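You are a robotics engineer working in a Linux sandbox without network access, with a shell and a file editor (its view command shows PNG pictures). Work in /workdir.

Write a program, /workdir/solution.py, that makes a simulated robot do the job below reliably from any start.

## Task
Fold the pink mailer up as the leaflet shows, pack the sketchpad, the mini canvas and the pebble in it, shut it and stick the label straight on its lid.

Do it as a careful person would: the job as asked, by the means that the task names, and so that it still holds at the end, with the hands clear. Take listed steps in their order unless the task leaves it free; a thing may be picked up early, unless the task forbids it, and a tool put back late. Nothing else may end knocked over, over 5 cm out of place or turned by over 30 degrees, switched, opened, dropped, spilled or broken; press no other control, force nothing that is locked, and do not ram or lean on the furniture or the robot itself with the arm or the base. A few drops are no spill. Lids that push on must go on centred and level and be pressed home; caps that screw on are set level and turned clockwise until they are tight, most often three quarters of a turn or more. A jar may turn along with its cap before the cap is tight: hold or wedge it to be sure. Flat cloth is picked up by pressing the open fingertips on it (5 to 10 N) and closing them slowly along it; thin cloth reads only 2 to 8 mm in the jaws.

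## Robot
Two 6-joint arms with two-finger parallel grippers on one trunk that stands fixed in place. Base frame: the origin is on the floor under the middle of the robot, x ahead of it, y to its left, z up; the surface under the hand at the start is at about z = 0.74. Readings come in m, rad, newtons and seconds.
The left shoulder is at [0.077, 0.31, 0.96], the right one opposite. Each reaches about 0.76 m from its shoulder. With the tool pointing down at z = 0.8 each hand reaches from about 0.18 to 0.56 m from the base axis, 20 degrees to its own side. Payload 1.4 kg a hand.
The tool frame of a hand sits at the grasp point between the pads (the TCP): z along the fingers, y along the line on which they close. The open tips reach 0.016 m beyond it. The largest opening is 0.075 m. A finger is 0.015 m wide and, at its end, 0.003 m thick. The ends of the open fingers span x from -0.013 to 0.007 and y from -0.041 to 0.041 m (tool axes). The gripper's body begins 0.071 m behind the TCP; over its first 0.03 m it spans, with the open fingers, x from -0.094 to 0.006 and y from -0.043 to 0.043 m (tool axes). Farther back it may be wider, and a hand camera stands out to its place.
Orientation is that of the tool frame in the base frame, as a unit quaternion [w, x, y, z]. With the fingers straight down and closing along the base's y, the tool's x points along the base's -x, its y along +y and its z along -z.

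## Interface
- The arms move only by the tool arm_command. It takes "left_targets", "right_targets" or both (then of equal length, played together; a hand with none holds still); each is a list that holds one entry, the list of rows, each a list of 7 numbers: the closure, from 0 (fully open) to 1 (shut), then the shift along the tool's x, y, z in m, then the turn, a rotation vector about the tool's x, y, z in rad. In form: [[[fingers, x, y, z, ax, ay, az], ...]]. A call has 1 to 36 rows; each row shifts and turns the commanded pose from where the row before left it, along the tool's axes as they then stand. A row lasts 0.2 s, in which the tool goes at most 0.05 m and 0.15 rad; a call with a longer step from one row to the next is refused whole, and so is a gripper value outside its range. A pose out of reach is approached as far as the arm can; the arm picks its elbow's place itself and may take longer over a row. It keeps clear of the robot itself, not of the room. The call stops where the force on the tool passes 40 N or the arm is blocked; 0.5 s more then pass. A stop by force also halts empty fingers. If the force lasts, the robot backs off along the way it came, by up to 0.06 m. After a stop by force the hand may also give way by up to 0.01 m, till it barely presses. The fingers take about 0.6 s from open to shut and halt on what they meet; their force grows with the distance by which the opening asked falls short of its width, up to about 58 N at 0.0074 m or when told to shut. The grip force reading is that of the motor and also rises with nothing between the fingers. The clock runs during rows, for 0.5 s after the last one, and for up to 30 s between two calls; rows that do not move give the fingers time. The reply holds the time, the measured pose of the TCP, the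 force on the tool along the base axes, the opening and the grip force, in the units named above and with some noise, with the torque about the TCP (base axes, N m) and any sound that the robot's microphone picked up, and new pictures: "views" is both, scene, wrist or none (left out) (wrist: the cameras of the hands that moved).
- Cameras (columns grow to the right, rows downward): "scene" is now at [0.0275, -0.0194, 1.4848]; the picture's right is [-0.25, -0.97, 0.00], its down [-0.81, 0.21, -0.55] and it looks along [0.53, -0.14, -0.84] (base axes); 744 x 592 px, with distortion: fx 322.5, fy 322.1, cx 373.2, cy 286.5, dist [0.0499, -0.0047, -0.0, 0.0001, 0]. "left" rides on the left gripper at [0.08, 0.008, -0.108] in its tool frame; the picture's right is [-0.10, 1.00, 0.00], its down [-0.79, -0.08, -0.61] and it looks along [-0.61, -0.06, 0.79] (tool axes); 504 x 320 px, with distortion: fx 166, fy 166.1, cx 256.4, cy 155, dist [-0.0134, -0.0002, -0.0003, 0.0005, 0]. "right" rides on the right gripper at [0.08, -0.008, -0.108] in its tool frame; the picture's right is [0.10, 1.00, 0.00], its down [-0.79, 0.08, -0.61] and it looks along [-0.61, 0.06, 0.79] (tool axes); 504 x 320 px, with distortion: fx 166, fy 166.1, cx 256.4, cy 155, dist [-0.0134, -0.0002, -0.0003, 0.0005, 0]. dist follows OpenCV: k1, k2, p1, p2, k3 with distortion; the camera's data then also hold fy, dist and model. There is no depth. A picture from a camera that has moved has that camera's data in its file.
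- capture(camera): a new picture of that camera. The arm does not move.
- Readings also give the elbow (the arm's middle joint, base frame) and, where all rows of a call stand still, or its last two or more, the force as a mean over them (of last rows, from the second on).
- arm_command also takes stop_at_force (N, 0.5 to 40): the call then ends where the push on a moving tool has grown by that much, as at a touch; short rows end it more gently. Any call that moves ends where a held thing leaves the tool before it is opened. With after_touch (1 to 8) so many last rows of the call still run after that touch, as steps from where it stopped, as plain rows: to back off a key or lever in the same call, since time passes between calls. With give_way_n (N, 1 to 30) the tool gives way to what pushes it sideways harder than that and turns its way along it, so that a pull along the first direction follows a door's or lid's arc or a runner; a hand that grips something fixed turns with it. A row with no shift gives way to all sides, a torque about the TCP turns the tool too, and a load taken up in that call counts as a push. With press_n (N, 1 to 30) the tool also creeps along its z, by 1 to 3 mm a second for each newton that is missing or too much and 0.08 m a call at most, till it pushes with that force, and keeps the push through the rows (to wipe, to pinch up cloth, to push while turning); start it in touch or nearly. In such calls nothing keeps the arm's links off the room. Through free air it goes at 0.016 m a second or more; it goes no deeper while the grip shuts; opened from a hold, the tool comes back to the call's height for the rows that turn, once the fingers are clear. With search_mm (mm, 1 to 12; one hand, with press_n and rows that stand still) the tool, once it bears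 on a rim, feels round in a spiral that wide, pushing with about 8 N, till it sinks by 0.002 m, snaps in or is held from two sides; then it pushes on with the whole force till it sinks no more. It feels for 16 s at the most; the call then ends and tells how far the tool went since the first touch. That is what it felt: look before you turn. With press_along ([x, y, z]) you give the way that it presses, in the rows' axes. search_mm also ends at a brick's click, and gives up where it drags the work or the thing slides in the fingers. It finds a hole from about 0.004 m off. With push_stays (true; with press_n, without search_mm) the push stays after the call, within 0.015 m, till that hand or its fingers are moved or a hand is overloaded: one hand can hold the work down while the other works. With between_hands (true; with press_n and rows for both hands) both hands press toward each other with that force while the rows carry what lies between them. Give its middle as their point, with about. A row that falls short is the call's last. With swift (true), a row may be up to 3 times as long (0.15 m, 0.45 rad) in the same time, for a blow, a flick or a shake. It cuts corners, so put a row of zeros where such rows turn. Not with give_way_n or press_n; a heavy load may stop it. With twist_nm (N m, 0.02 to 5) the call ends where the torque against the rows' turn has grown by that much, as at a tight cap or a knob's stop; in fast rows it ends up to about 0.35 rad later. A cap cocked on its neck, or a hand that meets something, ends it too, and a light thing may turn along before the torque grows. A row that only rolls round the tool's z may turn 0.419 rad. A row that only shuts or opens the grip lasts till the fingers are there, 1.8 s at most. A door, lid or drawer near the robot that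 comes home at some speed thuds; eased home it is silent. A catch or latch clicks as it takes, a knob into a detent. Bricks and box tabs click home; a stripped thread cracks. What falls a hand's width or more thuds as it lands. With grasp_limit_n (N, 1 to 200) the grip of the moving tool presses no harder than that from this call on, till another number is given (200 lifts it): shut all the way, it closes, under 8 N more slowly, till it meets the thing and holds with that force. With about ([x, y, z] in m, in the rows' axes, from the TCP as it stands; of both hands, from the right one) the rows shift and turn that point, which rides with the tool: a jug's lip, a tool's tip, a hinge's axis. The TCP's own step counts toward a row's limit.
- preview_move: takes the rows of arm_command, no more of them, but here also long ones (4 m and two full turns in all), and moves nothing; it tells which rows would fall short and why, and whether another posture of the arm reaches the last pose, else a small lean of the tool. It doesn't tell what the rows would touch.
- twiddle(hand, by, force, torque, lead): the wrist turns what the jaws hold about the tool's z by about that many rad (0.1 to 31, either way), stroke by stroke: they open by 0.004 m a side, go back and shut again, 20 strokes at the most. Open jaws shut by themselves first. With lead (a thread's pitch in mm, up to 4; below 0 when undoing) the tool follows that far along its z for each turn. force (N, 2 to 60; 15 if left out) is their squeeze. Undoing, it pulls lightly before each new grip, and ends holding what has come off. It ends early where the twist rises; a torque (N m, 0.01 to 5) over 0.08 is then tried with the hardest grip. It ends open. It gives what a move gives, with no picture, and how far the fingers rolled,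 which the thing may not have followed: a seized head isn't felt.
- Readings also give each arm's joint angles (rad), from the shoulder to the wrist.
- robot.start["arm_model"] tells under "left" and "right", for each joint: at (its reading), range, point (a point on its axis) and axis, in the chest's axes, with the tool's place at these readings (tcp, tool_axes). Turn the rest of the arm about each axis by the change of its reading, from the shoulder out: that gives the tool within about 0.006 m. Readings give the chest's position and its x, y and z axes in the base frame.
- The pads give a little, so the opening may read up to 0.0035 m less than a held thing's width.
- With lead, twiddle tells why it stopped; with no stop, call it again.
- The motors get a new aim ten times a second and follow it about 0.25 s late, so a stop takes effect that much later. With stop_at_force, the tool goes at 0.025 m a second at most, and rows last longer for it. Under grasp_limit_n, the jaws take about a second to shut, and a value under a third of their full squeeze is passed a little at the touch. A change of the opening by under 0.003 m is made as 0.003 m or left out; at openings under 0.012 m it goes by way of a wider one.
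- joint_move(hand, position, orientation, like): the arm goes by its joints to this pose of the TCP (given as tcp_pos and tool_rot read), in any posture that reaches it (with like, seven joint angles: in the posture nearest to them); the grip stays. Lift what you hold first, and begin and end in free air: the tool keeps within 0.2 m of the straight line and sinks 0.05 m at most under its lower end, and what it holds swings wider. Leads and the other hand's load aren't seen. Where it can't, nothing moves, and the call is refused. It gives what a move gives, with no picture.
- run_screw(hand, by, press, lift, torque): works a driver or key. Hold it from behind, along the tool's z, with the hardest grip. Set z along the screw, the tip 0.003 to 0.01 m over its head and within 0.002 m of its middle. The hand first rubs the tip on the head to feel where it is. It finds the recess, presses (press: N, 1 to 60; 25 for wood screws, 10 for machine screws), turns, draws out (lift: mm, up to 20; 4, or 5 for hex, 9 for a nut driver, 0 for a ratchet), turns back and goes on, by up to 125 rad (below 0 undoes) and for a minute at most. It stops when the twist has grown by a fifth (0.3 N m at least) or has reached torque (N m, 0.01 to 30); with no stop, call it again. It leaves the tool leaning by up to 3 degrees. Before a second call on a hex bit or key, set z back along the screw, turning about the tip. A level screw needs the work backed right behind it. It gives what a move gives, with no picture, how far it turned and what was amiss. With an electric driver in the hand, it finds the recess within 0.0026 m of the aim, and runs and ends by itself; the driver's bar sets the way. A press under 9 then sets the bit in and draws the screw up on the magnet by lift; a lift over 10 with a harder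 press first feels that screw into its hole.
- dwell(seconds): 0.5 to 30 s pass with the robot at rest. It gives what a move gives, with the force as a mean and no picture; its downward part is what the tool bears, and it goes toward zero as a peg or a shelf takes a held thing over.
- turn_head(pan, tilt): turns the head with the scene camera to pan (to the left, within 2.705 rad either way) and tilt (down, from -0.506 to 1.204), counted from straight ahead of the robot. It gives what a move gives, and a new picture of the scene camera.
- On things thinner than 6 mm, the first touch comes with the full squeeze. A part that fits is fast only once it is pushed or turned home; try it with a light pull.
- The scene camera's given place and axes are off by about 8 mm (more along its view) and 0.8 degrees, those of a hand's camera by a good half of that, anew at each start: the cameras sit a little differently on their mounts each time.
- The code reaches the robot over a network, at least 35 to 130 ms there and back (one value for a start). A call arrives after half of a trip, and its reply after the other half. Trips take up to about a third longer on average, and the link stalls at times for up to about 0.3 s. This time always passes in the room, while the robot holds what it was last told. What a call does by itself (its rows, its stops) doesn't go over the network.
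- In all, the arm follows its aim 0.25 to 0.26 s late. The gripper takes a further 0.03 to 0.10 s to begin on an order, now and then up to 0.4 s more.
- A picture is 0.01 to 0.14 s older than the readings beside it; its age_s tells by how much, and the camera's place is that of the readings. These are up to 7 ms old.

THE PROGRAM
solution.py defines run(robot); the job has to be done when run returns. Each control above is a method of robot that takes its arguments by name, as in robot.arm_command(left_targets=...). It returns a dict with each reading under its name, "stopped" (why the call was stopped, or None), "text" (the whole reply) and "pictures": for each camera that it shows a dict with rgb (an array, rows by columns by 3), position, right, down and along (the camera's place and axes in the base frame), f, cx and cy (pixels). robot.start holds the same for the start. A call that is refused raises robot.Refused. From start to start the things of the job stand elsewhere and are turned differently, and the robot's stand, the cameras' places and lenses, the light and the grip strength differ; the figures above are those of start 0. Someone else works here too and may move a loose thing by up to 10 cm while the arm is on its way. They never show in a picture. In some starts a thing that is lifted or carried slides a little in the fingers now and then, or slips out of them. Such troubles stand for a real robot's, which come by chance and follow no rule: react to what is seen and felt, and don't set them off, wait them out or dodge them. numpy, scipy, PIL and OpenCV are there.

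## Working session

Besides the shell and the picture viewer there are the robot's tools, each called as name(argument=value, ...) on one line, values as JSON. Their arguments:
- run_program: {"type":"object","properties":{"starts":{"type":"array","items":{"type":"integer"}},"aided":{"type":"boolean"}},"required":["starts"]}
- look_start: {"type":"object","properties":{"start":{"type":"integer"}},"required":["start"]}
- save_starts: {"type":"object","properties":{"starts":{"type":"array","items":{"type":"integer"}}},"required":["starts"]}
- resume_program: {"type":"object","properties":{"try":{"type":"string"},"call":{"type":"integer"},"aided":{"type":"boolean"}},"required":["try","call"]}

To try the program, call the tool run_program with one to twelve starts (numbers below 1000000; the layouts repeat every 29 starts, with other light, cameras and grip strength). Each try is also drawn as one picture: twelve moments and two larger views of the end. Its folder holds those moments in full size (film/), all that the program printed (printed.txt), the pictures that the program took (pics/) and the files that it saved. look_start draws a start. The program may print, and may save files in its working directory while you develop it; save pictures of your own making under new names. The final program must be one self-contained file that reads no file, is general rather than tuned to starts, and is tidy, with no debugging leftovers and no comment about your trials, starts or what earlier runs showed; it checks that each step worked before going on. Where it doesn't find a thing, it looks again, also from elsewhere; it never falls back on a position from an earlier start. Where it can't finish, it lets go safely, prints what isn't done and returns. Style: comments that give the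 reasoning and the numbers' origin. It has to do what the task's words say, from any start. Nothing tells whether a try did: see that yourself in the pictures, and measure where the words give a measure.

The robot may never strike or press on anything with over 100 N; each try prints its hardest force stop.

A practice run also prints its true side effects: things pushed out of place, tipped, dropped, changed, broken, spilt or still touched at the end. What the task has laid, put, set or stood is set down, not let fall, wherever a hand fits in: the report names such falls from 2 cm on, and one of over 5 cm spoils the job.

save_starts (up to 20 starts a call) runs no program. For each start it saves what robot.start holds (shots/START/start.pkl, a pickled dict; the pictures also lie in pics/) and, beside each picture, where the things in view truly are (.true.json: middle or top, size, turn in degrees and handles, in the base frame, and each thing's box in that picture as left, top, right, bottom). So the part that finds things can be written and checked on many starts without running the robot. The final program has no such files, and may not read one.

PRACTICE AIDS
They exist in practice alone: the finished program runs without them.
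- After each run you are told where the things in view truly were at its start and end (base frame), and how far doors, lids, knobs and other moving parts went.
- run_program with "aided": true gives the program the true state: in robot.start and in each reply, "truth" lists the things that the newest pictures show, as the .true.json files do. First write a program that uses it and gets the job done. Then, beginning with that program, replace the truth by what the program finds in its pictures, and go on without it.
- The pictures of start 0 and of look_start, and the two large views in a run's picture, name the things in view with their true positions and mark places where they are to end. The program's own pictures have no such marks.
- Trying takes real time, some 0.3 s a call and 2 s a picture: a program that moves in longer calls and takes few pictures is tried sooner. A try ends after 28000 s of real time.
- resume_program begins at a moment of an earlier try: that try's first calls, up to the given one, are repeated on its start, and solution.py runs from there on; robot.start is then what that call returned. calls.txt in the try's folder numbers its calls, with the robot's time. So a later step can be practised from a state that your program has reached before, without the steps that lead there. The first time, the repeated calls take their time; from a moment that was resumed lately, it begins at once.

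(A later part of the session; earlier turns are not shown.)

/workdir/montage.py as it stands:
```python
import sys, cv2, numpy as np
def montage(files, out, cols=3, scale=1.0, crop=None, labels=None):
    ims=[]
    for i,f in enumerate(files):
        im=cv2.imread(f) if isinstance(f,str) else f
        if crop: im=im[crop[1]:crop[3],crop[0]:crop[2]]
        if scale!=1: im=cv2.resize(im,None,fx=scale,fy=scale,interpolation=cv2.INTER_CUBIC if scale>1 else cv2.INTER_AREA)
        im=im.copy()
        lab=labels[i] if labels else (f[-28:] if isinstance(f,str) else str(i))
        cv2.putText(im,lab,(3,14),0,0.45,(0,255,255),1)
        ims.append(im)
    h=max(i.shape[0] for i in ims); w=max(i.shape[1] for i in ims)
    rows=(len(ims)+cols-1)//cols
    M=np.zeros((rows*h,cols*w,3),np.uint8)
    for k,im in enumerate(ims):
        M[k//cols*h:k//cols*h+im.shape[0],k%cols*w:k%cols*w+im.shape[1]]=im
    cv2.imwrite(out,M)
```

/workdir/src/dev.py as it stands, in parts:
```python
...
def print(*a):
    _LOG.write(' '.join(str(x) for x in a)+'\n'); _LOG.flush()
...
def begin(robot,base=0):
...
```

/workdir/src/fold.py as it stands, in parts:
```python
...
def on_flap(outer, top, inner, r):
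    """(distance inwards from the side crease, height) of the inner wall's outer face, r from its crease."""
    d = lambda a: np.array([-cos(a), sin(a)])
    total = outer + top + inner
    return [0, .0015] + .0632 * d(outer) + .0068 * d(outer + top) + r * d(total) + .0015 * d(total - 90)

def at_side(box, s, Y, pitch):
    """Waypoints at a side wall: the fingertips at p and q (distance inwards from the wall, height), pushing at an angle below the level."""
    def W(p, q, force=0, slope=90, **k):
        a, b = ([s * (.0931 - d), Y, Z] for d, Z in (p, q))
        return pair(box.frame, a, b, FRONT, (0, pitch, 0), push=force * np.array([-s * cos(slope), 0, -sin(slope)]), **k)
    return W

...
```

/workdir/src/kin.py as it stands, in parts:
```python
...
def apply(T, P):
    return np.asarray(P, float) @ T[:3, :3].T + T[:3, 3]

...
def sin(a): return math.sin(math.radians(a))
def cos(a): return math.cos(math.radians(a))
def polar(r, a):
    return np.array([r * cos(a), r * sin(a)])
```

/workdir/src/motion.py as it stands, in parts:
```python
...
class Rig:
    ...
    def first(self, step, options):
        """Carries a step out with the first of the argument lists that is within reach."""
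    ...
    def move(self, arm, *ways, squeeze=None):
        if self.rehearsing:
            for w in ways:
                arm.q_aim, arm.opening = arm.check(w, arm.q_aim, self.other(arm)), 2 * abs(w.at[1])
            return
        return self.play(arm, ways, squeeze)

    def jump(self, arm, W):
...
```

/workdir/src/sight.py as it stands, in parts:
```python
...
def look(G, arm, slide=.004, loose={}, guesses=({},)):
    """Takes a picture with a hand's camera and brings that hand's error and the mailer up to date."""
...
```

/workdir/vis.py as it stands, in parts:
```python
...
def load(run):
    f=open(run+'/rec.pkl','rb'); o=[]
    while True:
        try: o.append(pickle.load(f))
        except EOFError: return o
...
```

```bash
cd /workdir && cat src/sight.py src/dev.py mk.sh d.sh dry.py lg.sh last.py
```

```text
class View:
    """A picture with its camera."""
    def __init__(self, picture):
        self.rgb = np.asarray(picture['rgb'], np.float32)
        self.pose = pose(axes(picture['along'], x=picture['right']), picture['position'])
        self.focal = np.array([picture['f'], picture.get('fy', picture['f'])])
        self.centre = np.array([picture['cx'], picture['cy']])
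        self.dist = np.array(picture.get('dist', np.zeros(5)), float)
        soft = cv2.GaussianBlur(self.rgb, (0, 0), .8)
        self.grey = soft.mean(axis=2)
        self.magenta = soft[..., 0] + soft[..., 2] - 2 * soft[..., 1]
        self.hue = self.magenta / (3 * self.grey + 20)

    def pixels(self, P):
        """Where points, given in the camera's frame, show in the picture."""
        p = np.clip(P[..., :2] / np.maximum(P[..., 2:], .01), -2.5, 2.5)
        r = (p * p).sum(axis=-1, keepdims=True)
        return self.centre + self.focal * p * (1 + self.dist[0] * r + self.dist[1] * r * r)

    def rays(self, uv):
        p = d = (np.asarray(uv, float) - self.centre) / self.focal
        for _ in range(5):
            r = (p * p).sum(axis=-1, keepdims=True)
            p = d / (1 + self.dist[0] * r + self.dist[1] * r * r)
        return np.concatenate([p, np.ones_like(p[..., :1])], axis=-1)

    def sample(self, image, uv):
        uv = uv.astype(np.float32)
        return cv2.remap(image, uv[..., 0], uv[..., 1], cv2.INTER_LINEAR, borderMode=cv2.BORDER_REPLICATE)

    def holds(self, uv, margin=3):
        return ((uv > margin) & (uv < np.array(self.grey.shape[::-1]) - 1 - margin)).all(axis=-1)

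PINK = 0.07
EDGE_PANEL, EDGE_PLACE, EDGE_NORMAL = edge_samples()

def first_hit(poses, rays):
    """How far along each ray from the camera the nearest panel lies (poses in the camera's frame)."""
    depth = np.full(len(rays), np.inf)
    for T, outline in zip(poses, OUTLINES):
        t = T[:3, 3] @ T[:3, 2] / (rays @ T[:3, 2] + 1e-12)
        hit = (t > .02) & (t < depth)
        hit[hit] = inside((t[hit, None] * rays[hit] - T[:3, 3]) @ T[:3, :2], outline)
        depth[hit] = t[hit]
    return depth

def edges_in_view(view, poses):
    """The samples that should show as a border of pink: (indices, places on the face turned to the camera, image normals)."""
    T = poses[EDGE_PANEL]
    put = lambda P: np.einsum('nij,nj->ni', T[:, :3, :3], P) + T[:, :3, 3]
    sight = put(EDGE_PLACE)
    facing = -(T[:, :3, 2] * sight).sum(axis=1) / np.linalg.norm(sight, axis=1)
    place = EDGE_PLACE + np.sign(facing)[:, None] * [0, 0, CARD / 2]
    P = put(place)
    uv = view.pixels(P)
    along = view.pixels(put(place + .001 * np.cross(EDGE_NORMAL, [0, 0, 1]))) - uv
    across = view.pixels(put(place + .001 * EDGE_NORMAL)) - uv
    normal = along[:, ::-1] * [1, -1] / (np.linalg.norm(along, axis=1, keepdims=True) + 1e-9)
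    normal *= np.sign((normal * across).sum(axis=1, keepdims=True))
    free = first_hit(poses, P / P[:, 2:]) > P[:, 2] - .002
    open_beyond = np.isinf(first_hit(poses, view.rays(uv + 2 * normal))) | (EDGE_PANEL == 0)
    cut_shows = ((view.pixels(put(2 * EDGE_PLACE - place)) - uv) * normal).sum(axis=1) > 1.2
    keep = np.flatnonzero((P[:, 2] > .04) & view.holds(uv) & free & (open_beyond | cut_shows) & (abs(facing) > .08))
    return keep, place[keep], normal[keep]

def borders(view, uv, normal, reach):
    """Looks along each normal for the nearest place where pink ends; -> distances in px (nan: none, or hidden by a hand)."""
    offsets = np.arange(-reach - 2, reach + 2.5, .5)
    line = uv[:, None] + offsets[:, None] * normal[:, None]
    magenta, hue, grey = (view.sample(image, line) for image in (view.magenta, view.hue, view.grey))
    fall = magenta[:, 2:-6] - magenta[:, 6:-2]
    before, after = hue[:, :-8], np.minimum(hue[:, 6:-2], hue[:, 8:])
    peak = np.zeros_like(fall, bool)
    peak[:, 1:-1] = (fall[:, 1:-1] >= fall[:, :-2]) & (fall[:, 1:-1] > fall[:, 2:])
    good = peak & (before > PINK) & (after < .62 * before) & (fall > 8) & view.holds(line[:, 4:-4])
    best = np.where(good, abs(offsets[4:-4]), np.inf).argmin(axis=1).clip(1, fall.shape[1] - 2)
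    rows = np.arange(len(uv))
    a, b, c = (fall[rows, best + k] for k in (-1, 0, 1))
    found = offsets[4 + best] + .25 * (a - c) / np.minimum(a - 2 * b + c, -1e-6)
    return np.where(good[rows, best], found, np.nan)

def align(view, poses_for, sigma, reaches=(28, 28, 20, 14, 9, 6, 4, 3)):
    """Finds the changes (of spread sigma) that lay the model's edges on the picture's.

    poses_for(changes) gives the panels in the camera's frame. """
    x, active = np.zeros(len(sigma)), np.flatnonzero(sigma)
    for reach in reaches:
        keep, place, normal = edges_in_view(view, poses_for(x))
        if len(keep) < 20:
            return Fit(x, sigma, 0, 0, None)
        def image(x):
            T = poses_for(x)[EDGE_PANEL[keep]]
            return view.pixels(np.einsum('nij,nj->ni', T[:, :3, :3], place) + T[:, :3, 3])
        uv = image(x)
        gap = borders(view, uv, normal, reach)
        seen = np.isfinite(gap)
        J = np.column_stack([((image(x + .01 * sigma[k] * np.eye(len(x))[k]) - uv) * normal).sum(axis=1) * 100 for k in active])[seen]
        step, scale = np.zeros(len(active)), reach / 2
        for _ in range(6):
            weight = 1 / (1 + ((gap[seen] - J @ step) / scale) ** 2) ** 2 / (scale ** 2 * 4 + 1)
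            H = J.T @ (weight[:, None] * J) + np.eye(len(active))
            step = np.linalg.solve(H, J.T @ (weight * gap[seen]) - x[active] / sigma[active])
            scale = max(.8 * scale, .7)
        x[active] += step * sigma[active]
    spread = sigma.copy()
    spread[active] *= np.sqrt(np.diag(np.linalg.inv(H)))
    hits = np.zeros(len(keep), bool)
    hits[seen] = abs(gap[seen] - J @ step) < 1.3
    uv = image(x)
    # Where neither pink nor the green table lies on the card's side of an edge, an arm hides it.
    misses = ~hits & (abs(view.sample(view.hue, (uv - 1.5 * normal)[None])[0]) > .045)
    return Fit(x, spread, hits.sum(), misses.sum(), (keep, uv, hits, misses))

Fit = collections.namedtuple('Fit', 'change spread hits misses info')

def cover(view, poses):
    """Pink pixels less green ones within the model's silhouette."""
    mask = np.zeros(view.hue.shape, np.uint8)
    for T, outline in zip(poses, OUTLINES):
        ring = np.concatenate([np.linspace(a, b, 4, endpoint=False) for a, b in zip(outline, np.roll(outline, -1, axis=0))])
        cv2.fillPoly(mask, [np.round(4 * view.pixels(ring @ T[:3, :2].T + T[:3, 3])).astype(np.int32)], 1, shift=2)
    hue = view.hue[mask > 0]
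    return (hue > PINK).sum() - (hue < -.045).sum()

def finger_offset(view, tool, opening):
    """Where the camera really sits on its hand: the shift (tool axes) that lays the fingers' outline on the picture.

    Returns the shift and the share of the outline that was found."""
    # The outline of a finger's last 20 mm as its camera sees it: (x, distance from the pad's plane, z) in mm.
    chain = np.array(FINGER) / 1000
    place, along = [], []
    for side in (-1, 1):
        points = chain * [1, side, 1] + [0, side * opening / 2, 0]
        for a, b, count in zip(points, points[1:], FINGER_N):
            place += [a + u * (b - a) for u in (np.arange(count) + .5) / count]
            along += [side * unit(b - a)] * count
    place, along, to_camera = np.array(place), np.array(along), inv(view.pose) @ tool
    image = lambda shift, P=place: view.pixels(apply(to_camera, P - shift))
    normal = (image(0, place + .001 * along) - image(0))[:, ::-1] * [1, -1]
    normal /= np.linalg.norm(normal, axis=1, keepdims=True)
    light = np.log(view.grey + 10)
    rise = lambda uv, n: view.sample(light, uv + n) - view.sample(light, uv - n)
    # A coarse search over image shifts first, since the mount may be off by more than a fingertip's width.
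    grid = np.mgrid[-10:10.5:.5, -10:10.5:.5].reshape(2, -1).T
    best = grid[np.minimum(rise(image(0) + grid[:, None], normal), .3).sum(axis=1).argmax()]
    shift, offsets = np.zeros(3), np.arange(-2.5, 2.6, .1)
    for _ in range(4):
        uv = image(shift) + best
        line = uv[:, None] + offsets[:, None] * normal[:, None]
        slope = view.sample(view.grey, line + .7 * normal[:, None]) - view.sample(view.grey, line - .7 * normal[:, None])
        gap = offsets[slope.argmax(axis=1)]
        weight = (slope.max(axis=1) > 6) / (1 + gap ** 2) ** 2
        J = np.column_stack([((image(shift + 1e-4 * e) - image(shift)) * normal).sum(axis=1) * 1e4 for e in np.eye(3)])
        shift = shift + np.linalg.solve(J.T @ (weight[:, None] * J) + 4e3 * np.eye(3), J.T @ (weight * (gap + normal @ best)))
        best = np.zeros(2)
    return shift, (weight > .5).mean(), (uv, weight > .5, gap)

FINGER = [(-20, .7, -1), (-4, .3, 14.5), (6.5, .25, 16), (6.5, 3.1, 16), (6.5, 6.8, -4)]
FINGER_N = (8, 5, 3, 10)

def shift(x):
    return pose(rot(x[3:6]), x[:3])

class Mailer:
    """What is known of the mailer: its place on the table and its creases' angles."""
    def __init__(self, x, y, yaw):
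        self.place, self.angle = np.array([x, y, yaw], float), dict.fromkeys(NAMES, 0.)

    @property
    def frame(self):
        return on_table(*self.place)

    def fit(self, view, hand, mount, slack, slide, loose, guesses):
        """Fits place, angles and the camera's own error; of the guesses for the angles, the best one wins."""
        sigma = np.r_[slack, slide, slide, 400 * slide, 0, [loose.get(name, 1.5) for name in NAMES[1:]]]
        best = None
        for guess in guesses:
            angles = np.array([guess.get(name, self.angle[name]) for name in NAMES], float)
            def poses_for(x):
                return inv(hand @ shift(x) @ mount) @ on_table(*self.place + x[6:9]) @ panel_poses(angles + x[9:])
            fit = align(view, poses_for, sigma)
            score = fit.hits - fit.misses + cover(view, poses_for(fit.change)) / 15
            if best is None or score > best[0]:
                best = score, fit, angles
        return best[1:]

def look(G, arm, slide=.004, loose={}, guesses=({},)):
    """Takes a picture with a hand's camera and brings that hand's error and the mailer up to date."""
    if G.rehearsing or G.robot.fake:
        return True
    view = View(G.robot.capture(camera=arm.side)['pictures'][arm.side])
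    told = view.pose @ inv(arm.mount)
    if arm.opening > .03 and len(arm.offsets) < 5:
        offset, share, _ = finger_offset(view, told, arm.opening)
        if share > .9:
            arm.offsets.append(offset)
    mount = pose(p=np.median(arm.offsets, axis=0) if arm.offsets else (0, 0, 0)) @ arm.mount
    box = G.box
    fit, angles = box.fit(view, told @ arm.error, mount, arm.slack, slide, loose, guesses)
    good = fit.hits > 50 and fit.misses < fit.hits
    if good:
        arm.correct(shift(fit.change))
        arm.slack = np.array([.002] * 3 + [.015] * 3)
        box.place += fit.change[6:9]
        box.angle = dict(zip(NAMES, angles + fit.change[9:]))
        box.spread = dict(zip(NAMES, fit.spread[9:]))
    trace_look(G, arm, view, fit, loose, good)
    return good
import pickle
_LOG=open('log.txt','w')
def print(*a):
    _LOG.write(' '.join(str(x) for x in a)+'\n'); _LOG.flush()
import time
_T0=time.time()
def f3(v, k=1000): return '[' + ' '.join('%.0f' % (k * x) for x in v) + ']'
_TR=open('trace.pkl','wb')
BULK=np.array([[x,y,z] for x in (-.094,.006) for y in (-.043,.043) for z in (-.071,-.101)]+[[x,y,z] for x in (.06,.1) for y in (-.025,.025) for z in (-.09,-.125)])
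def trace(rig,a):
    o=rig.left if a is rig.right else rig.right; aim=a.aim.tcp
    pickle.dump(dict(side=a.side,t=rig.reply['t'],cmd=a.cmd,aim=aim,T=a.T,q=a.q,qa=a.q_aim,F=a.force,M=rig.reply[a.side+'_moment'],push=a.aim.push,lead=a.lead),_TR); _TR.flush()
    low=apply(aim,BULK)[:,2].min(); tip=apply(a.T,a.aim.at); M=rig.robot.mailer() if 'pink mailer' in rig.robot.tr else np.eye(4); R=M[:3,:3].T
    snd=[l for l in rig.reply['text'].split('\n') if not l.startswith(('t:','left_','right_','chest','head','left joints','right joints'))]
    print(' .%d'%rig.robot.n,a.side[0],f3(apply(inv(M),tip)),'e',f3(R@(tip-a.aim.tip[:3,3])),f3(R@rotvec(a.T[:3,:3]@aim[:3,:3].T),57.3),'F',f3(R@a.force,1),'g%.1f/%.0f'%(a.opening*1000,a.squeeze),'LOW %.3f'%low if low<.748 else '',' '.join(snd)[:150])
class Rec:
    """Logs every call and reply (without pixels)."""
    def __init__(S,robot):
        S._r=robot; S.start=robot.start; S.Refused=robot.Refused; S._f=open('rec.pkl','wb'); S.tr={}; S.n=0; S._log('start',{},robot.start)
        S.fake=type(robot).__name__=='Fake'
    def _log(S,n,k,r):
        d={a:b for a,b in r.items() if a!='pictures'}
        d['pictures']={c:{a:b for a,b in p.items() if a!='rgb'} for c,p in r.get('pictures',{}).items()}
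        for t in r.get('truth') or []: S.tr[t['name']]=t
        S.fresh={TRUE[t['name'][12:]] for t in r.get('truth') or [] if t['name'][12:] in TRUE}
        pickle.dump((n,k,d),S._f); S._f.flush()
    def __getattr__(S,n):
        f=getattr(S._r,n)
        def g(**k):
            r=f(**k); S.n+=1; S._log(n,k,r); return r
        return g
    def mailer(S):
        m=S.tr['pink mailer']; return pose(rot([0,0,math.radians(m['yaw'])]),[m['centre'][0],m['centre'][1],0.74])
    def angles(S,*cams):
        o={}
        for c in cams or ('scene',):
            for t in S.capture(camera=c).get('truth',[]):
                if 'now' in t: o[''.join(w[0] for w in t['name'][12:].split()).upper()]=round(t['now'])
                if t['name']=='pink mailer': o['m']='%s/%s/%s'%(f3(t['centre']),t['yaw'],t['tilt'])
        return ' '.join('%s=%s'%kv for kv in sorted(o.items()) if kv[1]!=0)
DOWN = axes([0,0,-1], x=[-1,0,0])

def _say(G,txt,*cams):
    if not G.rehearsing: print(txt,G.robot.angles(*cams))
Rig.say=_say
def park(G,A):
    s=1 if A is G.left else -1
    G.jump(A,way(np.eye(4),[.3,s*.42,.93],(-1,0,0)))
_G=[]
def guarded(f):
    def run(robot):
        try: f(robot)
        except Unreachable as e: print('STOP',e)
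        if _G: _G[0].mark('end')
        print('real %.0f'%(time.time()-_T0))
    return run
def lift_off(G,A,h=.18):
    d=A.T[:3,:3].T@[0,0,h/5]
    if not G.robot.fake: G.note(G.robot.arm_command(**{A.side+'_targets':[[[float(np.clip(1-A.opening/OPEN,0,1)),*d.tolist(),0,0,0]]*5]}))

TRUE={'front wall':'front','back wall':'back','lid':'lid','tuck flap':'tuck'}
for _w,_s in(('left',-1),('right',1)):
    for _a,_b in {'front ear':'front ear','back ear':'back ear','outer wall':'outer','wall top':'top','inner wall':'inner','lid wing':'wing'}.items(): TRUE[_w+' '+_a]=(_b,_s)
def short(n): return n if isinstance(n,str) else 'LR'[n[1]>0]+''.join(w[0] for w in n[0].split())
def true_angles(G): return {TRUE[k[12:]]:t['now'] for k,t in G.robot.tr.items() if k[12:] in TRUE and 'now' in t}
def mount_of(start,side):
    if start.get('t',0)==0 and side in start['pictures']: return inv(read_pose(start,side))@View(start['pictures'][side]).pose
    return np.array(MOUNTS[side])
def trace_look(G,arm,view,fit,loose,good):
    ta=true_angles(G); m=G.robot.tr.get('pink mailer'); b=G.box
    d='' if m is None else 'dm[%.0f %.0f %.0f]'%((b.place[0]-m['centre'][0])*1000,(b.place[1]-m['centre'][1])*1000,b.place[2]-m['yaw'])
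    fresh=G.robot.fresh
    print('look%d'%G.robot.n,'s' if arm is None else arm.side[0],'' if good else 'BAD','%d/%d'%(fit.hits,fit.misses),d,'' if arm is None else 'E'+f3(arm.error[:3,3])+f3(rotvec(arm.error[:3,:3]),57.3),
          ' '.join('%s=%.0f'%(short(n),b.angle[n])+('(%.0f)'%ta[n] if n in fresh else '') for n in NAMES[1:] if n in loose or (n in fresh and abs(ta[n]-b.angle[n])>5)))
    im=cv2.resize(view.rgb[...,::-1].astype(np.uint8),None,fx=1.5,fy=1.5,interpolation=cv2.INTER_CUBIC)
    if fit.info:
        for p,h,ms in zip(*fit.info[1:]): cv2.circle(im,tuple(np.round(((p+.5)*1.5-.5)*16).astype(int).tolist()),16,(0,255,255) if h else (0,0,255) if ms else (255,0,0),-1,cv2.LINE_AA,4)
    cv2.imwrite('look%03d.jpg'%G.robot.n,im)
def from_truth(G,**angles):
    G.robot.angles('scene'); m=G.robot.tr['pink mailer']; G.box=Mailer(*m['centre'][:2],m['yaw'])
    for k,v in angles.items():
        for n in NAMES:
            if short(n)==k or short(n)[1:]==k: G.box.angle[n]=v
    if not G.robot.fake: G.box.angle.update(true_angles(G))
MOUNTS={'left': [[-0.09759, -0.78486, -0.61194, 0.08115], [0.99523, -0.07753, -0.05929, 0.00749], [-0.00091, -0.6148, 0.78868, -0.10753], [0.0, 0.0, 0.0, 1.0]], 'right': [[0.0964, -0.78617, -0.61044, 0.08009], [0.99534, 0.07689, 0.05815, -0.00848], [0.00122, -0.61321, 0.78992, -0.10788], [0.0, 0.0, 0.0, 1.0]]}
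STATE=None
_MK=open('marks.pkl','wb')
def _mark(G,name):
    if G.rehearsing: return
    n=G.robot.n+G.robot.base
    arms=[{k:(vars(v) if k=='aim' else v) for k,v in vars(a).items() if k!='chain'} for a in G.arms]
    extra={k:v for k,v in vars(G).items() if k not in('robot','reply','left','right','arms','box','rehearsing')}
    pickle.dump(dict(name=name,n=n,arms=arms,box=vars(G.box),extra=extra,tr=G.robot.tr),_MK); _MK.flush(); print('MARK',name,n)
Rig.mark=_mark
def begin(robot,base=0):
    robot=Rec(robot); robot.base=STATE['n'] if STATE else base
    if STATE and robot.fake:
        for d in STATE['arms']:
            f=robot._r; f.T[d['side']]=d['cmd']@inv(d['error']); f.q[d['side']]=f.ch[d['side']].ik(f.T[d['side']],d['q'])[0]
    G=Rig(robot); _G.append(G)
    if STATE:
        for a,d in zip(G.arms,STATE['arms']):
            vars(a).update(d); a.aim=Way(None,TIP,0); vars(a.aim).update(d['aim']); a.chain.T0=a.chain.T0@a.error; a.grip=d.get('grip',a.aim.grip)
        G.box=Mailer(0,0,0); vars(G.box).update(STATE['box']); vars(G).update(STATE['extra']); robot.tr=dict(STATE['tr'],**({} if robot.fake else robot.tr))
    return G
#!/bin/bash
# development build; optional argument RUN:mark embeds that checkpoint
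cd /workdir
cat src/kin.py src/motion.py src/model.py src/sight.py src/dev.py src/fold.py exp.py > solution.py
[ $# = 1 ] && python3 - "$1" <<'P'
import sys,glob,pickle,base64
r,name=sys.argv[1].split(':'); run=glob.glob('runs/%s_*'%r)[0]; f=open(run+'/marks.pkl','rb'); got=None
while True:
    try: m=pickle.load(f)
    except EOFError: break
    if m['name']==name: got=m
open('solution.py','a').write('\nimport base64\nSTATE=pickle.loads(base64.b64decode(%r))\n'%base64.b64encode(pickle.dumps(got)).decode())
print('resume',run[5:],'call',got['n'])
P
python3 -m py_compile solution.py && echo built
#!/bin/bash
cd /workdir; for s in "$@"; do echo "dry $s"; python3 dry.py $s 2>&1 | grep -E "FAIL|tight|BODY|ARMS|Error|Unreach|line" | cut -c1-150| head -${N:-6}; grep LOW log.txt | cut -c1-120 | head -3; done
"""Kinematics-only stand-in for the robot: checks reach of a program offline."""
import sys, pickle, json, numpy as np
exec(open('src/kin.py').read())
def truth(i):
    t={}
    for c in ['scene','left','right']:
        for x in json.load(open(f'shots/{i}/pics/000_{c}.true.json'))['things']: t[x['name']]=x
    import os
    if os.environ.get('MAILER'):
        x,y,a=map(float,os.environ['MAILER'].split(',')); t['pink mailer']['centre'][:2]=[x,y]; t['pink mailer']['yaw']=a
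    return list(t.values())
RAD=np.array([.05,.05,.06,.05,.04,.063,.044,.047,.047,.05,.022,.03,.006])
RADB=np.array([.063,.044,.047,.047,.009,-.002,.018,-.01])
def spheres(ch,q):
    T,p,a=ch.fk(q,True); sh,el,wr,yw=p[1],p[2],p[3],p[4]
    return np.array([sh+(el-sh)*u for u in (.3,.6)]+[el]+[el+(wr-el)*u for u in (.33,.66)]+[wr,apply(T,[-.044,0,-.166]),yw]+list(apply(T,[[-.044,0,-.125],[-.044,0,-.085],[.08,0,-.108],[-.022,0,-.04],[-.003,0,0]])))
def arm_gap(ch,q):
    A,B=spheres(ch['left'],q['left']),spheres(ch['right'],q['right'])
    return (np.linalg.norm(A[:,None]-B[None],axis=2)-RAD[:,None]-RAD[None]).min()
def body_gap(ch,q):
    P=spheres(ch,q)[5:]; P[:,1]=-abs(P[:,1]); lo=np.array([-1,-.461,.847]); hi=np.array([.201,.461,.86])
    d1=np.linalg.norm(np.maximum(0,np.maximum(lo-P,P-hi)),axis=1)
    d2=np.hypot(np.maximum(0,np.hypot(P[:,0]-.06,P[:,1]+.3)-.086),np.maximum(0,np.maximum(.88-P[:,2],P[:,2]-.938)))
    return (np.minimum(np.minimum(d1,d2),np.hypot(P[:,0],P[:,1])-.08)-RADB).min()
class Fake:
    class Refused(Exception): pass
    def __init__(S,i,verbose=True):
        S.start=pickle.load(open(f'shots/{i}/start.pkl','rb')); S.start['truth']=truth(i); r=S.start
        chest = pose(np.array(r['chest axes']).T, r['chest position'])
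        S.ch={s:Chain(r['arm_model'][s],chest) for s in ('left','right')}
        S.q={s:S.ch[s].at.copy() for s in S.ch}; S.T={s:S.ch[s].fk(S.q[s]) for s in S.ch}
        S.n=0; S.v=verbose; S.g={'left':0,'right':0}
    def reply(S,stopped=None):
        r=dict(S.start); r['stopped']=stopped; r['text']=''; r['t']=S.n
        for s in S.ch:
            x,y,z,w=Rot.from_matrix(S.T[s][:3,:3]).as_quat()
            r[s+'_tcp_pos']=S.T[s][:3,3].tolist(); r[s+'_tool_rot']=[w,x,y,z]
            r[s+'_joint angles']=np.insert(S.q[s],2,0).tolist()
        return r
    def arm_command(S,left_targets=None,right_targets=None,stop_at_force=None,**k):
        S.n+=1; stopped=None
        for s,rows in (('left',left_targets),('right',right_targets)):
            if not rows: continue
            worst=0; margin=9; cb=ca=9
            for row in rows[0]:
                S.T[s]=S.T[s]@pose(rot(row[4:]),row[1:4])
                S.q[s],e=S.ch[s].ik(S.T[s],S.q[s]); worst=max(worst,e)
                m=np.minimum(S.q[s]-S.ch[s].lim[:,0],S.ch[s].lim[:,1]-S.q[s]); margin=min(margin,m.min())
                o=0.0375*(1-row[0])
                if stop_at_force and apply(S.T[s],[[0,o,.016],[0,-o,.016]])[:,2].min()<0.741: stopped='force'; break
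                cb=min(cb,body_gap(S.ch[s],S.q[s])); ca=min(ca,arm_gap(S.ch,S.q))
            _,pts,_=S.ch[s].fk(S.q[s],True)
            if S.v: sys.stdout.write('%d %s tcp %s q %s wrist %s %s\n'%(S.n,s[0],np.round(S.T[s][:3,3],3),np.round(S.q[s],2),np.round(pts[3],2),'FAIL %.3f'%worst if worst>1e-3 else ('tight' if margin<.1 else '')+(' BODY %.3f'%cb if cb<.015 else '')+(' ARMS %.3f'%ca if ca<.015 else '')))
        return S.reply(stopped)
    def joint_move(S,hand,position,orientation,like=None):
        w,x,y,z=orientation; S.T[hand]=pose(Rot.from_quat([x,y,z,w]).as_matrix(),position); S.q[hand]=S.ch[hand].ik(S.T[hand],np.array(like)[Chain.USED])[0]; S.n+=1
        return S.reply()
    def capture(S,**k): return S.reply()
    def dwell(S,**k): return S.reply()
    def turn_head(S,**k): return S.reply()
    def preview_move(S,**k): return S.reply()
if __name__=='__main__':
    g={}; exec(open('solution.py').read(),g); g['run'](Fake(int(sys.argv[1])))
#!/bin/bash
cd /workdir; r=${R:-$(ls -d runs/*|tail -1)}; cut -c1-${W:-130} $r/log.txt | tail -n ${1:-200}
"""last.py N [cols] [scale] [filter]: montage of the newest run's last N pictures"""
import sys,glob,os
from montage import montage
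a=sys.argv[1:]+[None]*4; r=os.environ.get('R') or sorted(glob.glob('runs/*'))[-1]
f=[x for x in sorted(glob.glob(r+'/pics/*.png')) if (a[3] or '') in x]
montage(f[-int(a[0]):],'m1.png',int(a[1] or 2),float(a[2] or 1))
```

View /workdir/start0/pics/000_scene.png

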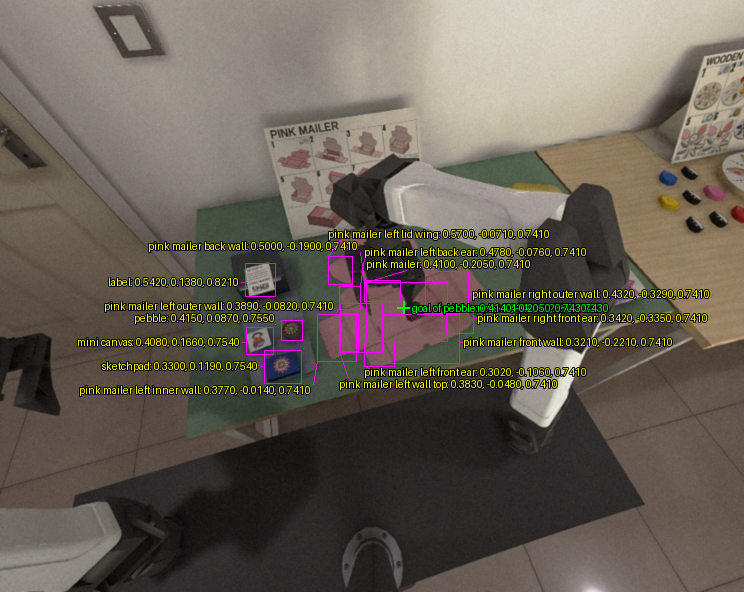

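```bash
cd /workdir && R=$(ls -d runs/046*) W=200 ./lg.sh 40; echo; R=$(ls -d runs/047*) W=200 ./lg.sh 40; echo; R=$(ls -d runs/042*) W=200 ./lg.sh 40; cat feas.py; nproc
```

```text
roll2 ['left', -1, -0.012, -25]
 .1 l [-205 -15 154] e [-1 -3 -2] [-0 0 0] F [1 -0 1] g29.8/0  
 .2 l [-188 -14 139] e [0 -1 -3] [-0 -0 -0] F [0 0 1] g39.9/0  
look3 l  174/108 dm[-8 -2 -2] E[2 4 2][1 2 -2] front=92(92) back=90(91) Lo=38 Li=21(21)
 .4 l [-71 -21 68] e [2 -7 -7] [-2 -0 0] F [-2 0 6] g27.9/1  
MARK level 192
 .5 l [-72 -22 64] e [1 -7 -5] [-2 -1 -0] F [-3 0 12] g17.5/8  
10 LBE=90 LFE=90 LIW=40 LLW=-1 LOW=90 LWT=64 RBE=88 RFE=89 RIW=19 RLW=-1 ROW=42 RWT=1 m=[406 -123 741]/-127.0/0
 .7 l [-79 -24 48] e [-0 -10 -11] [-3 0 0] F [1 1 19] g17.9/12  
20 LBE=90 LFE=90 LIW=49 LLW=-1 LOW=89 LWT=99 RBE=88 RFE=90 RIW=19 RLW=-1 ROW=42 RWT=1 m=[406 -123 741]/-127.0/0
 .9 l [-80 -26 45] e [-2 -11 -15] [-3 1 -0] F [1 1 21] g17.9/10  
27 LBE=90 LFE=90 LIW=49 LLW=-1 LOW=89 LWT=99 RBE=88 RFE=90 RIW=19 RLW=-1 ROW=42 RWT=1 m=[406 -123 741]/-127.0/0
 .11 l [-81 -22 49] e [0 0 0] [0 0 0] F [-0 -2 4] g18.1/17  stops so far: 1 stopped in row 1 (left hand): the arm was blocked; the commanded pose is now the measured one
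STOP stopped in row 1 (left hand): the arm was blocked; the commanded pose is now the measured one
MARK end 199
real 28

roll_side ['left', -1, -0.012, -25]
 .1 l [-205 -15 153] e [-1 -3 -3] [-1 0 0] F [-0 1 1] g29.8/0  
 .2 l [-188 -15 137] e [-0 -3 -5] [-1 -0 0] F [1 0 -0] g39.9/0  
look3 l  184/96 dm[-8 -3 -2] E[2 4 1][1 2 -2] front=92(92) back=90(91) Lo=38 Li=21(21)
 .4 l [-72 -22 65] e [1 -8 -4] [-2 -0 -0] F [-2 -1 11] g18.8/9  
ten LBE=90 LFE=90 LIW=44 LLW=-1 LOW=90 LWT=55 RBE=88 RFE=89 RIW=19 RLW=-1 ROW=42 RWT=1 m=[406 -123 741]/-127.0/0
SLIP
 .7 l [-80 -25 57] e [2 -9 -1] [-2 -1 1] F [-0 1 24] g18.2/6  
dive FW=86 LBE=98 LFE=90 LIW=38 LOW=90 LWT=60 RBE=85 RFE=89 RIW=19 RLW=-1 ROW=42 RWT=1 m=[405 -128 741]/-127.0/0
 .9 l [-80 -26 56] e [3 -9 -1] [-3 -1 1] F [0 0 23] g19.6/7  
dive FW=86 LBE=98 LFE=90 LIW=42 LOW=90 LWT=60 RBE=85 RFE=89 RIW=19 RLW=-1 ROW=42 RWT=1 m=[405 -128 741]/-127.0/0
 .11 l [-80 -25 55] e [3 -9 -1] [-2 -1 1] F [-0 2 23] g22.0/6  
dive FW=86 LBE=97 LFE=90 LIW=45 LOW=90 LWT=59 RBE=85 RFE=89 RIW=19 RLW=-1 ROW=42 RWT=1 m=[405 -128 741]/-127.0/0
 .13 l [-81 -25 57] e [5 -7 8] [-2 -2 1] F [-3 -1 24] g12.2/26  
rolled FW=86 LBE=94 LFE=90 LIW=85 LOW=90 LWT=48 RBE=85 RFE=90 RIW=19 RLW=-1 ROW=42 RWT=1 m=[405 -128 741]/-128.0/0
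 .15 l [-73 -17 40] e [0 0 0] [0 0 0] F [1 -5 13] g32.1/4  left hand out of reach, approached as far as the arm can: row 7 (row 7: the arm would meet the other arm; short by 0.005 m and 0.017 rad)
STOP out of reach, approached as far as the arm can: row 7 (row 7: the arm would meet the other arm; short by 0.005 m and 0.017 rad)
right_tcp_pos: [0.3406, -0.1989,
MARK end 203
real 34

roll_side ['left', -1, -0.012, -25]
 .1 l [-205 -15 153] e [-1 -3 -3] [-1 0 0] F [-0 1 1] g29.8/0  
 .2 l [-188 -15 137] e [-0 -3 -5] [-1 -0 0] F [2 -1 -0] g39.9/0  
look3 l  181/102 dm[-8 -3 -2] E[2 4 1][1 2 -2] front=92(92) back=90(91) Lo=38 Li=20(21)
 .4 l [-71 -21 69] e [2 -6 -6] [-2 -0 -0] F [-2 1 7] g26.0/1  
level LBE=90 LFE=90 LIW=40 LLW=-1 LOW=90 LWT=53 RBE=88 RFE=89 RIW=19 RLW=-1 ROW=42 RWT=1 m=[406 -123 741]/-127.0/0
MARK level 193
 .6 l [-73 -22 59] e [-0 -7 -2] [-2 -0 0] F [-1 1 15] g18.4/5  
half LBE=90 LFE=90 LIW=56 LLW=-1 LOW=90 LWT=73 RBE=88 RFE=89 RIW=19 RLW=-1 ROW=42 RWT=1 m=[406 -123 741]/-127.0/0
 .8 l [-82 -24 46] e [2 -10 -7] [-2 -2 0] F [-2 2 15] g13.7/56  
rolled FW=91 LBE=90 LFE=90 LIW=66 LOW=89 LWT=96 RBE=88 RFE=90 RIW=19 RLW=-1 ROW=42 RWT=1 m=[406 -123 741]/-127.0/0
 .10 l [-63 -24 26] e [3 -9 11] [-2 -2 -0] F [-1 -3 7] g23.4/13  
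down FW=91 LBE=90 LFE=90 LIW=65 LOW=89 LWT=97 RBE=89 RFE=90 RIW=19 RLW=-1 ROW=42 RWT=1 m=[406 -123 741]/-127.0/0
 .12 l [-84 -24 27] e [2 -8 12] [-2 -2 1] F [1 -2 8] g8.4/56  
shut FW=91 LBE=90 LFE=90 LIW=110 LOW=90 LWT=70 RBE=89 RFE=90 RIW=19 RLW=-1 ROW=42 RWT=1 m=[406 -124 741]/-128.0/0
MARK shut 201
 .14 l [-84 -21 12] e [1 -5 -3] [-1 -0 0] F [1 -1 -0] g19.4/0  
eased FW=91 LBE=90 LFE=90 LIW=108 LOW=90 LWT=70 RBE=89 RFE=90 RIW=19 RLW=-1 ROW=42 RWT=1 m=[406 -124 741]/-128.0/0
 .16 l [-81 -59 105] e [-0 -0 -1] [0 0 -0] F [0 1 0] g30.4/0  
off BW=91 FW=91 LFE=90 LIW=108 LOW=90 LWT=71 RBE=89 RFE=90 RIW=19 RLW=-1 ROW=42 RWT=1 m=[406 -124 741]/-128.0/0
real 38
import sys,os,itertools
from multiprocessing import Pool
import dry
g={}; exec(open('solution.py').read(),g); globals().update({k:v for k,v in g.items() if k not in('print','__builtins__')})
def setup(p):
    robot=Rec(dry.Fake(7,False)); G=Rig(robot); L,R=G.arms; park(G,L); park(G,R); G.box=Mailer(*p)
    for s in (-1,1):
        G.box.angle.update({('front ear',s):78,('back ear',s):78,('outer',s):44,('inner',s):20})
    return G,L,R
def span(G,A,s,t):
    def one(G,w,pitch):
        Y,Z=on_wall(t,w,.036,.036)
        G.jump(A,way(G.box.frame,[s*.0905,Y,Z],FRONT,(0,pitch),gap=0,push=DOWNWARD(6)))
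    a=[p for p in range(-60,61,5) if G.feasible(one,0,p)]; b=[p for p in range(-60,61,5) if G.feasible(one,90,p)]
    if not a or not b: return '-'
    return '%d..%d'%((min(a),max(b)) if t<0 else (max(a),min(b)))
def job(p):
    G,L,R=setup(p)
    return '%s front R %s L %s back R %s L %s'%(p,span(G,R,1,-1),span(G,L,-1,-1),span(G,R,1,1),span(G,L,-1,1))
if __name__=='__main__':
    with Pool(4) as P:
        for r in P.map(job,[(x,y,a) for x in (.37,.41) for y in (-.14,-.2) for a in (-70,-90,-110,-125)]): print(r)
2
```

```bash
cd /workdir
cp src/fold.py src/fold_047.py
cat >> src/fold.py <<'E'

def crease_top(G, A, s, Y, pitch, lean=28, deep=.002, force=25):
    box = G.box
    W = at_side(box, s, Y, pitch)
    def V(outer, total, gap, out=0, *a, **k):
        middle = on_flap(outer, 0, 0, 0) * 0 + [-.0632 * cos(outer) - out * cos(total), .0015 + .0632 * sin(outer) + out * sin(total)]
        return W(middle + polar(gap / 2, 90 - total), middle - polar(gap / 2, 90 - total), *a, share=.5, **k)
    o = box.angle['outer', s]
    G.jump(A, V(o, o + 14, .045, .12))
    G.move(A, V(o, o + 12, .045, .085, wait=1), squeeze=200)
    look(G, A, loose={'front': 4, 'back': 4, ('outer', s): 4, ('inner', s): 4})
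    o = box.angle['outer', s]
    G.move(A, V(o, o + 10, .045, .04), V(o, o + 8, .036, .012, speed=.08, wait=1))
    look(G, A, loose={('outer', s): 3, ('inner', s): 3})
    o = box.angle['outer', s]
    G.move(A, trimmed(G, A, V(o, o + 6, .036, -deep, speed=.04)))
    G.move(A, trimmed(G, A, V(o, o + 6, .003, -deep, grip=0, wait=2)), squeeze=force)
    G.say('deep', A.side)
    for u in (.3, .6, 1):
        G.move(A, V(o + u * (8 - o), o + 6 + u * (84 + lean - o), .003, -deep * (1 - u), 6 * u, grip=0, turn=.5))
        G.say('bend', A.side)
    G.move(A, V(20, 84, .003, grip=0, turn=.5), V(20, 84, .03), V(20, 84, .03, .09), squeeze=200)
    look(G, A, loose={('outer', s): 8, ('inner', s): 6, ('top', s): 6}, guesses=[{('outer', s): 22, ('top', s): 58, ('inner', s): 8}])
    G.say('rest', A.side)

def trimmed(G, A, w):
    """The waypoint, moved against the error with which the hand has reached its last one."""
    if not G.rehearsing:
        w.tip[:3, 3] -= apply(A.T, A.aim.at) - A.aim.tip[:3, 3]
    return w
E
cat > exp.py <<'E'
@guarded
def run(robot):
    G=begin(robot); L,R=G.arms
    G.first(crease_top,[(L,-1,-.03,p) for p in (-8,-15,-22)])
E
./mk.sh 038:alone; MAILER=.4,-.123,-127 timeout 200 ./d.sh 7; cat log.txt | cut -c1-150
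```

```text
resume 038_start7 call 188
built
dry 7
  no [-1, -0.03, -8] left hand: [0.513 0.072 0.89 ]
  no [-1, -0.03, -15] left hand: [0.512 0.073 0.89 ]
crease_top ['left', -1, -0.03, -22]
 .1 l [-214 -26 137] e [0 0 0] [-0 0 -0] F [0 -0 0] g75.0/0  
 .2 l [-192 -25 111] e [3 0 4] [0 -0 -0] F [0 -0 0] g75.0/0  
 .3 l [-146 -30 44] e [4 -4 -6] [-1 -1 -0] F [0 -0 0] g75.0/0  
 .4 l [-142 -21 44] e [3 2 -2] [0 -0 -0] F [0 -0 0] g75.0/0  
 .5 l [-146 -28 44] e [-3 0 2] [0 1 0] F [0 -0 0] g75.0/0  
deep m=[400 -123 741]/-127.0/0
 .7 l [-148 -32 26] e [-1 -6 -6] [-1 1 -0] F [0 -0 0] g75.0/0  
bend m=[400 -123 741]/-127.0/0
 .9 l [-151 -41 11] e [1 -15 -12] [-3 0 -0] F [0 -0 0] g75.0/0  
bend m=[400 -123 741]/-127.0/0
 .11 l [-148 -46 -19] e [7 -20 -29] [-5 -2 -1] F [0 -0 0] g75.0/0  
bend m=[400 -123 741]/-127.0/0
 .13 l [-163 -24 121] e [-1 3 8] [1 -0 -0] F [0 -0 0] g75.0/0  
rest m=[400 -123 741]/-127.0/0
MARK end 202
real 0
```

resume_program(try="038_start7", call=188, aided=true)

```text
start 7: the program ran to its end; ended at 377 s after 17 calls; force stops 0; side effects: mailer right front ear is still touched; mailer right back ear is still touched; mailer flap is still touched; picture: runs/048_start7/film.png
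truly, at the start (base frame, m): pink mailer middle [0.429, -0.146, 0.741], turned -77.0 degrees; sketchpad middle [0.447, 0.382, 0.754], turned -40.0 degrees; pink mailer inside top [0.433, -0.145, 0.743], turned -77.0 degrees; mini canvas middle [0.537, 0.363, 0.754], turned -124.0 degrees; pebble middle [0.487, 0.3, 0.755], turned 52.0 degrees; label middle [0.614, 0.251, 0.821], turned -128.0 degrees; pink mailer left front ear middle [0.316, -0.053, 0.741], turned to -0.0 degrees (shut 90.0, open 0.0); pink mailer left wall top middle [0.394, 0.01, 0.741], turned to 0.0 degrees (shut 90.0, open 0.0); pink mailer left inner wall middle [0.386, 0.043, 0.741], turned to 0.0 degrees (shut 90.0, open 0.0); pink mailer left outer wall middle [0.401, -0.024, 0.741], turned to -0.0 degrees (shut 90.0, open 0.0); pink mailer front wall middle [0.341, -0.166, 0.741], turned to 0.0 degrees (shut 90.0, open 0.0); pink mailer left back ear middle [0.49, -0.013, 0.741], turned to 0.0 degrees (shut 90.0, open 0.0); pink mailer back wall middle [0.518, -0.126, 0.741], turned to -0.0 degrees (shut 90.0, open 0.0); pink mailer right front ear middle [0.368, -0.279, 0.741], turned to -0.0 degrees (shut 90.0, open 0.0); pink mailer left lid wing middle [0.581, -0.003, 0.741], turned to 0.0 degrees (shut 90.0, open 0.0); pink mailer right outer wall middle [0.457, -0.268, 0.741], turned to -0.0 degrees (shut 90.0, open 0.0)
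truly, at the end (base frame, m): pink mailer middle [0.406, -0.123, 0.742], turned -128.0 degrees; pink mailer inside top [0.409, -0.126, 0.743], turned -128.0 degrees; pebble middle [0.487, 0.3, 0.755], turned 52.0 degrees; pink mailer right front ear middle [0.325, -0.175, 0.771], turned to 88.4 degrees (shut 90.0, open 0.0); pink mailer right wall top middle [0.318, -0.236, 0.785], turned to 0.8 degrees (shut 90.0, open 0.0); pink mailer right outer wall middle [0.334, -0.216, 0.762], turned to 41.5 degrees (shut 90.0, open 0.0); pink mailer right back ear middle [0.376, -0.215, 0.771], turned to 88.6 degrees (shut 90.0, open 0.0); pink mailer right inner wall middle [0.307, -0.25, 0.815], turned to 18.8 degrees (shut 90.0, open 0.0); pink mailer right lid wing middle [0.388, -0.244, 0.862], turned to -1.4 degrees (shut 90.0, open 0.0); pink mailer left inner wall middle [0.51, 0.01, 0.784], turned to 16.1 degrees (shut 90.0, open 0.0); pink mailer left lid wing middle [0.517, -0.077, 0.864], turned to 0.0 degrees (shut 90.0, open 0.0); pink mailer left front ear middle [0.439, -0.028, 0.772], turned to 78.4 degrees (shut 90.0, open 0.0); pink mailer left wall top middle [0.503, 0.001, 0.752], turned to 50.6 degrees (shut 90.0, open 0.0); pink mailer front wall middle [0.36, -0.088, 0.773], turned to 91.5 degrees (shut 90.0, open 0.0); pink mailer back wall middle [0.452, -0.159, 0.774], turned to 91.5 degrees (shut 90.0, open 0.0); pink mailer lid middle [0.452, -0.16, 0.862], turned to -3.2 degrees (shut 90.0, open 0.0)
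truly, parts that move: pink mailer left front ear turns from 90 (shut) to 0 (open) degrees: -0 at the start, -0 to 88.3 on the way, 78.4 at the end; pink mailer left wall top turns from 90 (shut) to 0 (open) degrees: 0 at the start, -0.5 to 96.3 on the way, 50.6 at the end; pink mailer left inner wall turns from 90 (shut) to 0 (open) degrees: 0 at the start, 0 to 21.7 on the way, 16.1 at the end; pink mailer left outer wall turns from 90 (shut) to 0 (open) degrees: -0 at the start, -0 to 52.8 on the way, 0.4 at the end; pink mailer front wall turns from 90 (shut) to 0 (open) degrees: 0 at the start, 0 to 92.1 on the way, 91.5 at the end; pink mailer left back ear turns from 90 (shut) to 0 (open) degrees: 0 at the start, 0 to 88 on the way, 79.8 at the end; pink mailer back wall turns from 90 (shut) to 0 (open) degrees: -0 at the start, -0 to 91.5 on the way, 91.5 at the end; pink mailer right front ear turns from 90 (shut) to 0 (open) degrees: -0 at the start, -0 to 89.4 on the way, 88.4 at the end
```

```bash
cd /workdir && W=200 ./lg.sh 40; python3 last.py 6 3 0.8
```

```text
crease_top ['left', -1, -0.03, -22]
 .1 l [-212 -32 138] e [-2 -2 0] [-0 1 0] F [2 -2 1] g29.8/0  
 .2 l [-191 -33 104] e [0 -2 -4] [-1 -0 0] F [1 1 -0] g44.8/0  
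look3 l  176/118 dm[-8 -2 -2] E[3 4 2][1 2 -2] front=91(92) back=90(91) Lo=38(39) Li=21(21)
 .4 l [-145 -33 48] e [1 -2 -1] [-0 0 0] F [-0 -0 0] g35.9/0  
look5 l  163/83 dm[-8 -4 -2] E[3 4 1][1 2 -2] Lo=38(39) Li=20(21)
 .6 l [-135 -26 40] e [-0 1 -0] [0 0 0] F [0 1 -0] g35.9/0  
 .7 l [-132 -31 35] e [2 -2 -4] [-1 -0 0] F [-1 -0 0] g12.0/0  
deep FW=92 LBE=87 LFE=88 LIW=18 LOW=36 RBE=88 RFE=89 RIW=19 RLW=-1 ROW=42 RWT=1 m=[406 -123 741]/-127.0/0
 .9 l [-125 -31 46] e [15 -0 15] [0 -4 -0] F [-0 1 6] g3.0/26  
bend LBE=88 LFE=88 LIW=3 LOW=53 LWT=10 RBE=88 RFE=88 RIW=19 RLW=-1 ROW=42 RWT=1 m=[406 -123 741]/-128.0/0
 .11 l [-138 -30 35] e [7 1 12] [1 -3 1] F [1 1 6] g6.5/28  
bend FW=92 LBE=87 LFE=88 LIW=3 LOW=32 LWT=59 RBE=88 RFE=88 RIW=19 RLW=-1 ROW=42 RWT=1 m=[406 -123 741]/-128.0/0
 .13 l [-146 -32 9] e [2 -1 -1] [0 -3 1] F [-2 -3 9] g3.4/24  
bend FW=92 LBE=80 LFE=85 LIW=22 LWT=96 RBE=88 RFE=88 RIW=19 RLW=-1 ROW=42 RWT=1 m=[406 -123 741]/-128.0/0
 .15 l [-154 -30 112] e [-0 -0 -1] [-0 0 0] F [1 -0 -0] g30.2/0  
look16 l  164/138 dm[-4 -5 -0] E[5 4 4][1 3 -1] Lfe=86(78) Lo=8 Lt=58(51) Li=8(16)
rest BW=92 FW=92 LFE=78 LIW=16 LWT=51 RBE=89 RFE=88 RIW=19 RLW=-1 ROW=42 RWT=1 m=[406 -123 742]/-128.0/0
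MARK end 205
real 29
```

```bash
cd /workdir
python3 - <<'E'
import json
t=json.load(open('shots/15/pics/000_scene.true.json'))
for x in t['things']:
    if not x['name'].startswith('pink mailer ') : print(x)
print([k for k in t])
E
cat vis.py | head -40; ls shots/15 shots/15/pics
```

```text
{'name': 'pink mailer', 'centre': [0.407, -0.386, 0.741], 'size': [0.186, 0.118, 0.003], 'yaw': -49.0, 'tilt': 0, 'foot_top_z': [0.74, 0.743], 'box': [428, 270, 488, 336]}
{'name': 'sketchpad', 'centre': [0.383, -0.055, 0.754], 'size': [0.052, 0.073, 0.016], 'yaw': 70.0, 'tilt': 0, 'foot_top_z': [0.746, 0.762], 'box': [331, 323, 356, 355]}
{'name': 'mini canvas', 'centre': [0.37, 0.035, 0.754], 'size': [0.05, 0.05, 0.016], 'yaw': -14.0, 'tilt': 0, 'foot_top_z': [0.746, 0.762], 'box': [296, 342, 320, 365]}
{'name': 'pebble', 'centre': [0.446, 0.011, 0.755], 'size': [0.052, 0.052, 0.018], 'yaw': 162.0, 'tilt': 0, 'foot_top_z': [0.746, 0.764], 'box': [301, 313, 322, 333]}
{'name': 'label', 'centre': [0.449, 0.147, 0.821], 'size': [0.06, 0.085, 0.0], 'yaw': -18.0, 'tilt': 0, 'foot_top_z': [0.82, 0.822], 'box': [223, 313, 268, 337]}
{'name': 'label feeder', 'centre': [0.461, 0.186, 0.783], 'size': [0.12, 0.118, 0.075], 'yaw': -18.0, 'tilt': 0, 'foot_top_z': [0.746, 0.821], 'box': [193, 301, 262, 363]}
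['time_s', 'things']
from dry import *
def load(run):
    f=open(run+'/rec.pkl','rb'); o=[]
    while True:
        try: o.append(pickle.load(f))
        except EOFError: return o
def pic(fn):
    c=json.load(open(fn.replace('.png','.json'))); c['rgb']=cv2.imread(fn)[...,::-1].copy(); return c
def campose(c): 
    R=np.column_stack([c['right'],c['down'],c['along']]); u,_,v=np.linalg.svd(R); return pose(u@v,c['position'])
def proj(c,C,P):
    p=apply(inv(C),P); x=p[...,0]/p[...,2]; y=p[...,1]/p[...,2]; k1,k2,p1,p2,_=c['dist']; r=x*x+y*y; d=1+k1*r+k2*r*r
    return np.stack([c['cx']+c['f']*(x*d+2*p1*x*y+p2*(r+2*x*x)),c['cy']+c['fy']*(y*d+p1*(r+2*y*y)+2*p2*x*y)],-1)
def rectify(c,C,M,xr,yr,res,z=0.003):
    X,Y=np.meshgrid(np.arange(xr[0],xr[1],res),np.arange(yr[1],yr[0],-res))
    uv=proj(c,C,apply(M,np.stack([X,Y,X*0+z],-1))).astype(np.float32)
    return cv2.remap(c['rgb'],uv[...,0],uv[...,1],cv2.INTER_CUBIC)
shots/15:
pics
start.pkl

shots/15/pics:
000_left.json
000_left.png
000_left.true.json
000_right.json
000_right.png
000_right.true.json
000_scene.json
000_scene.png
000_scene.true.json
```

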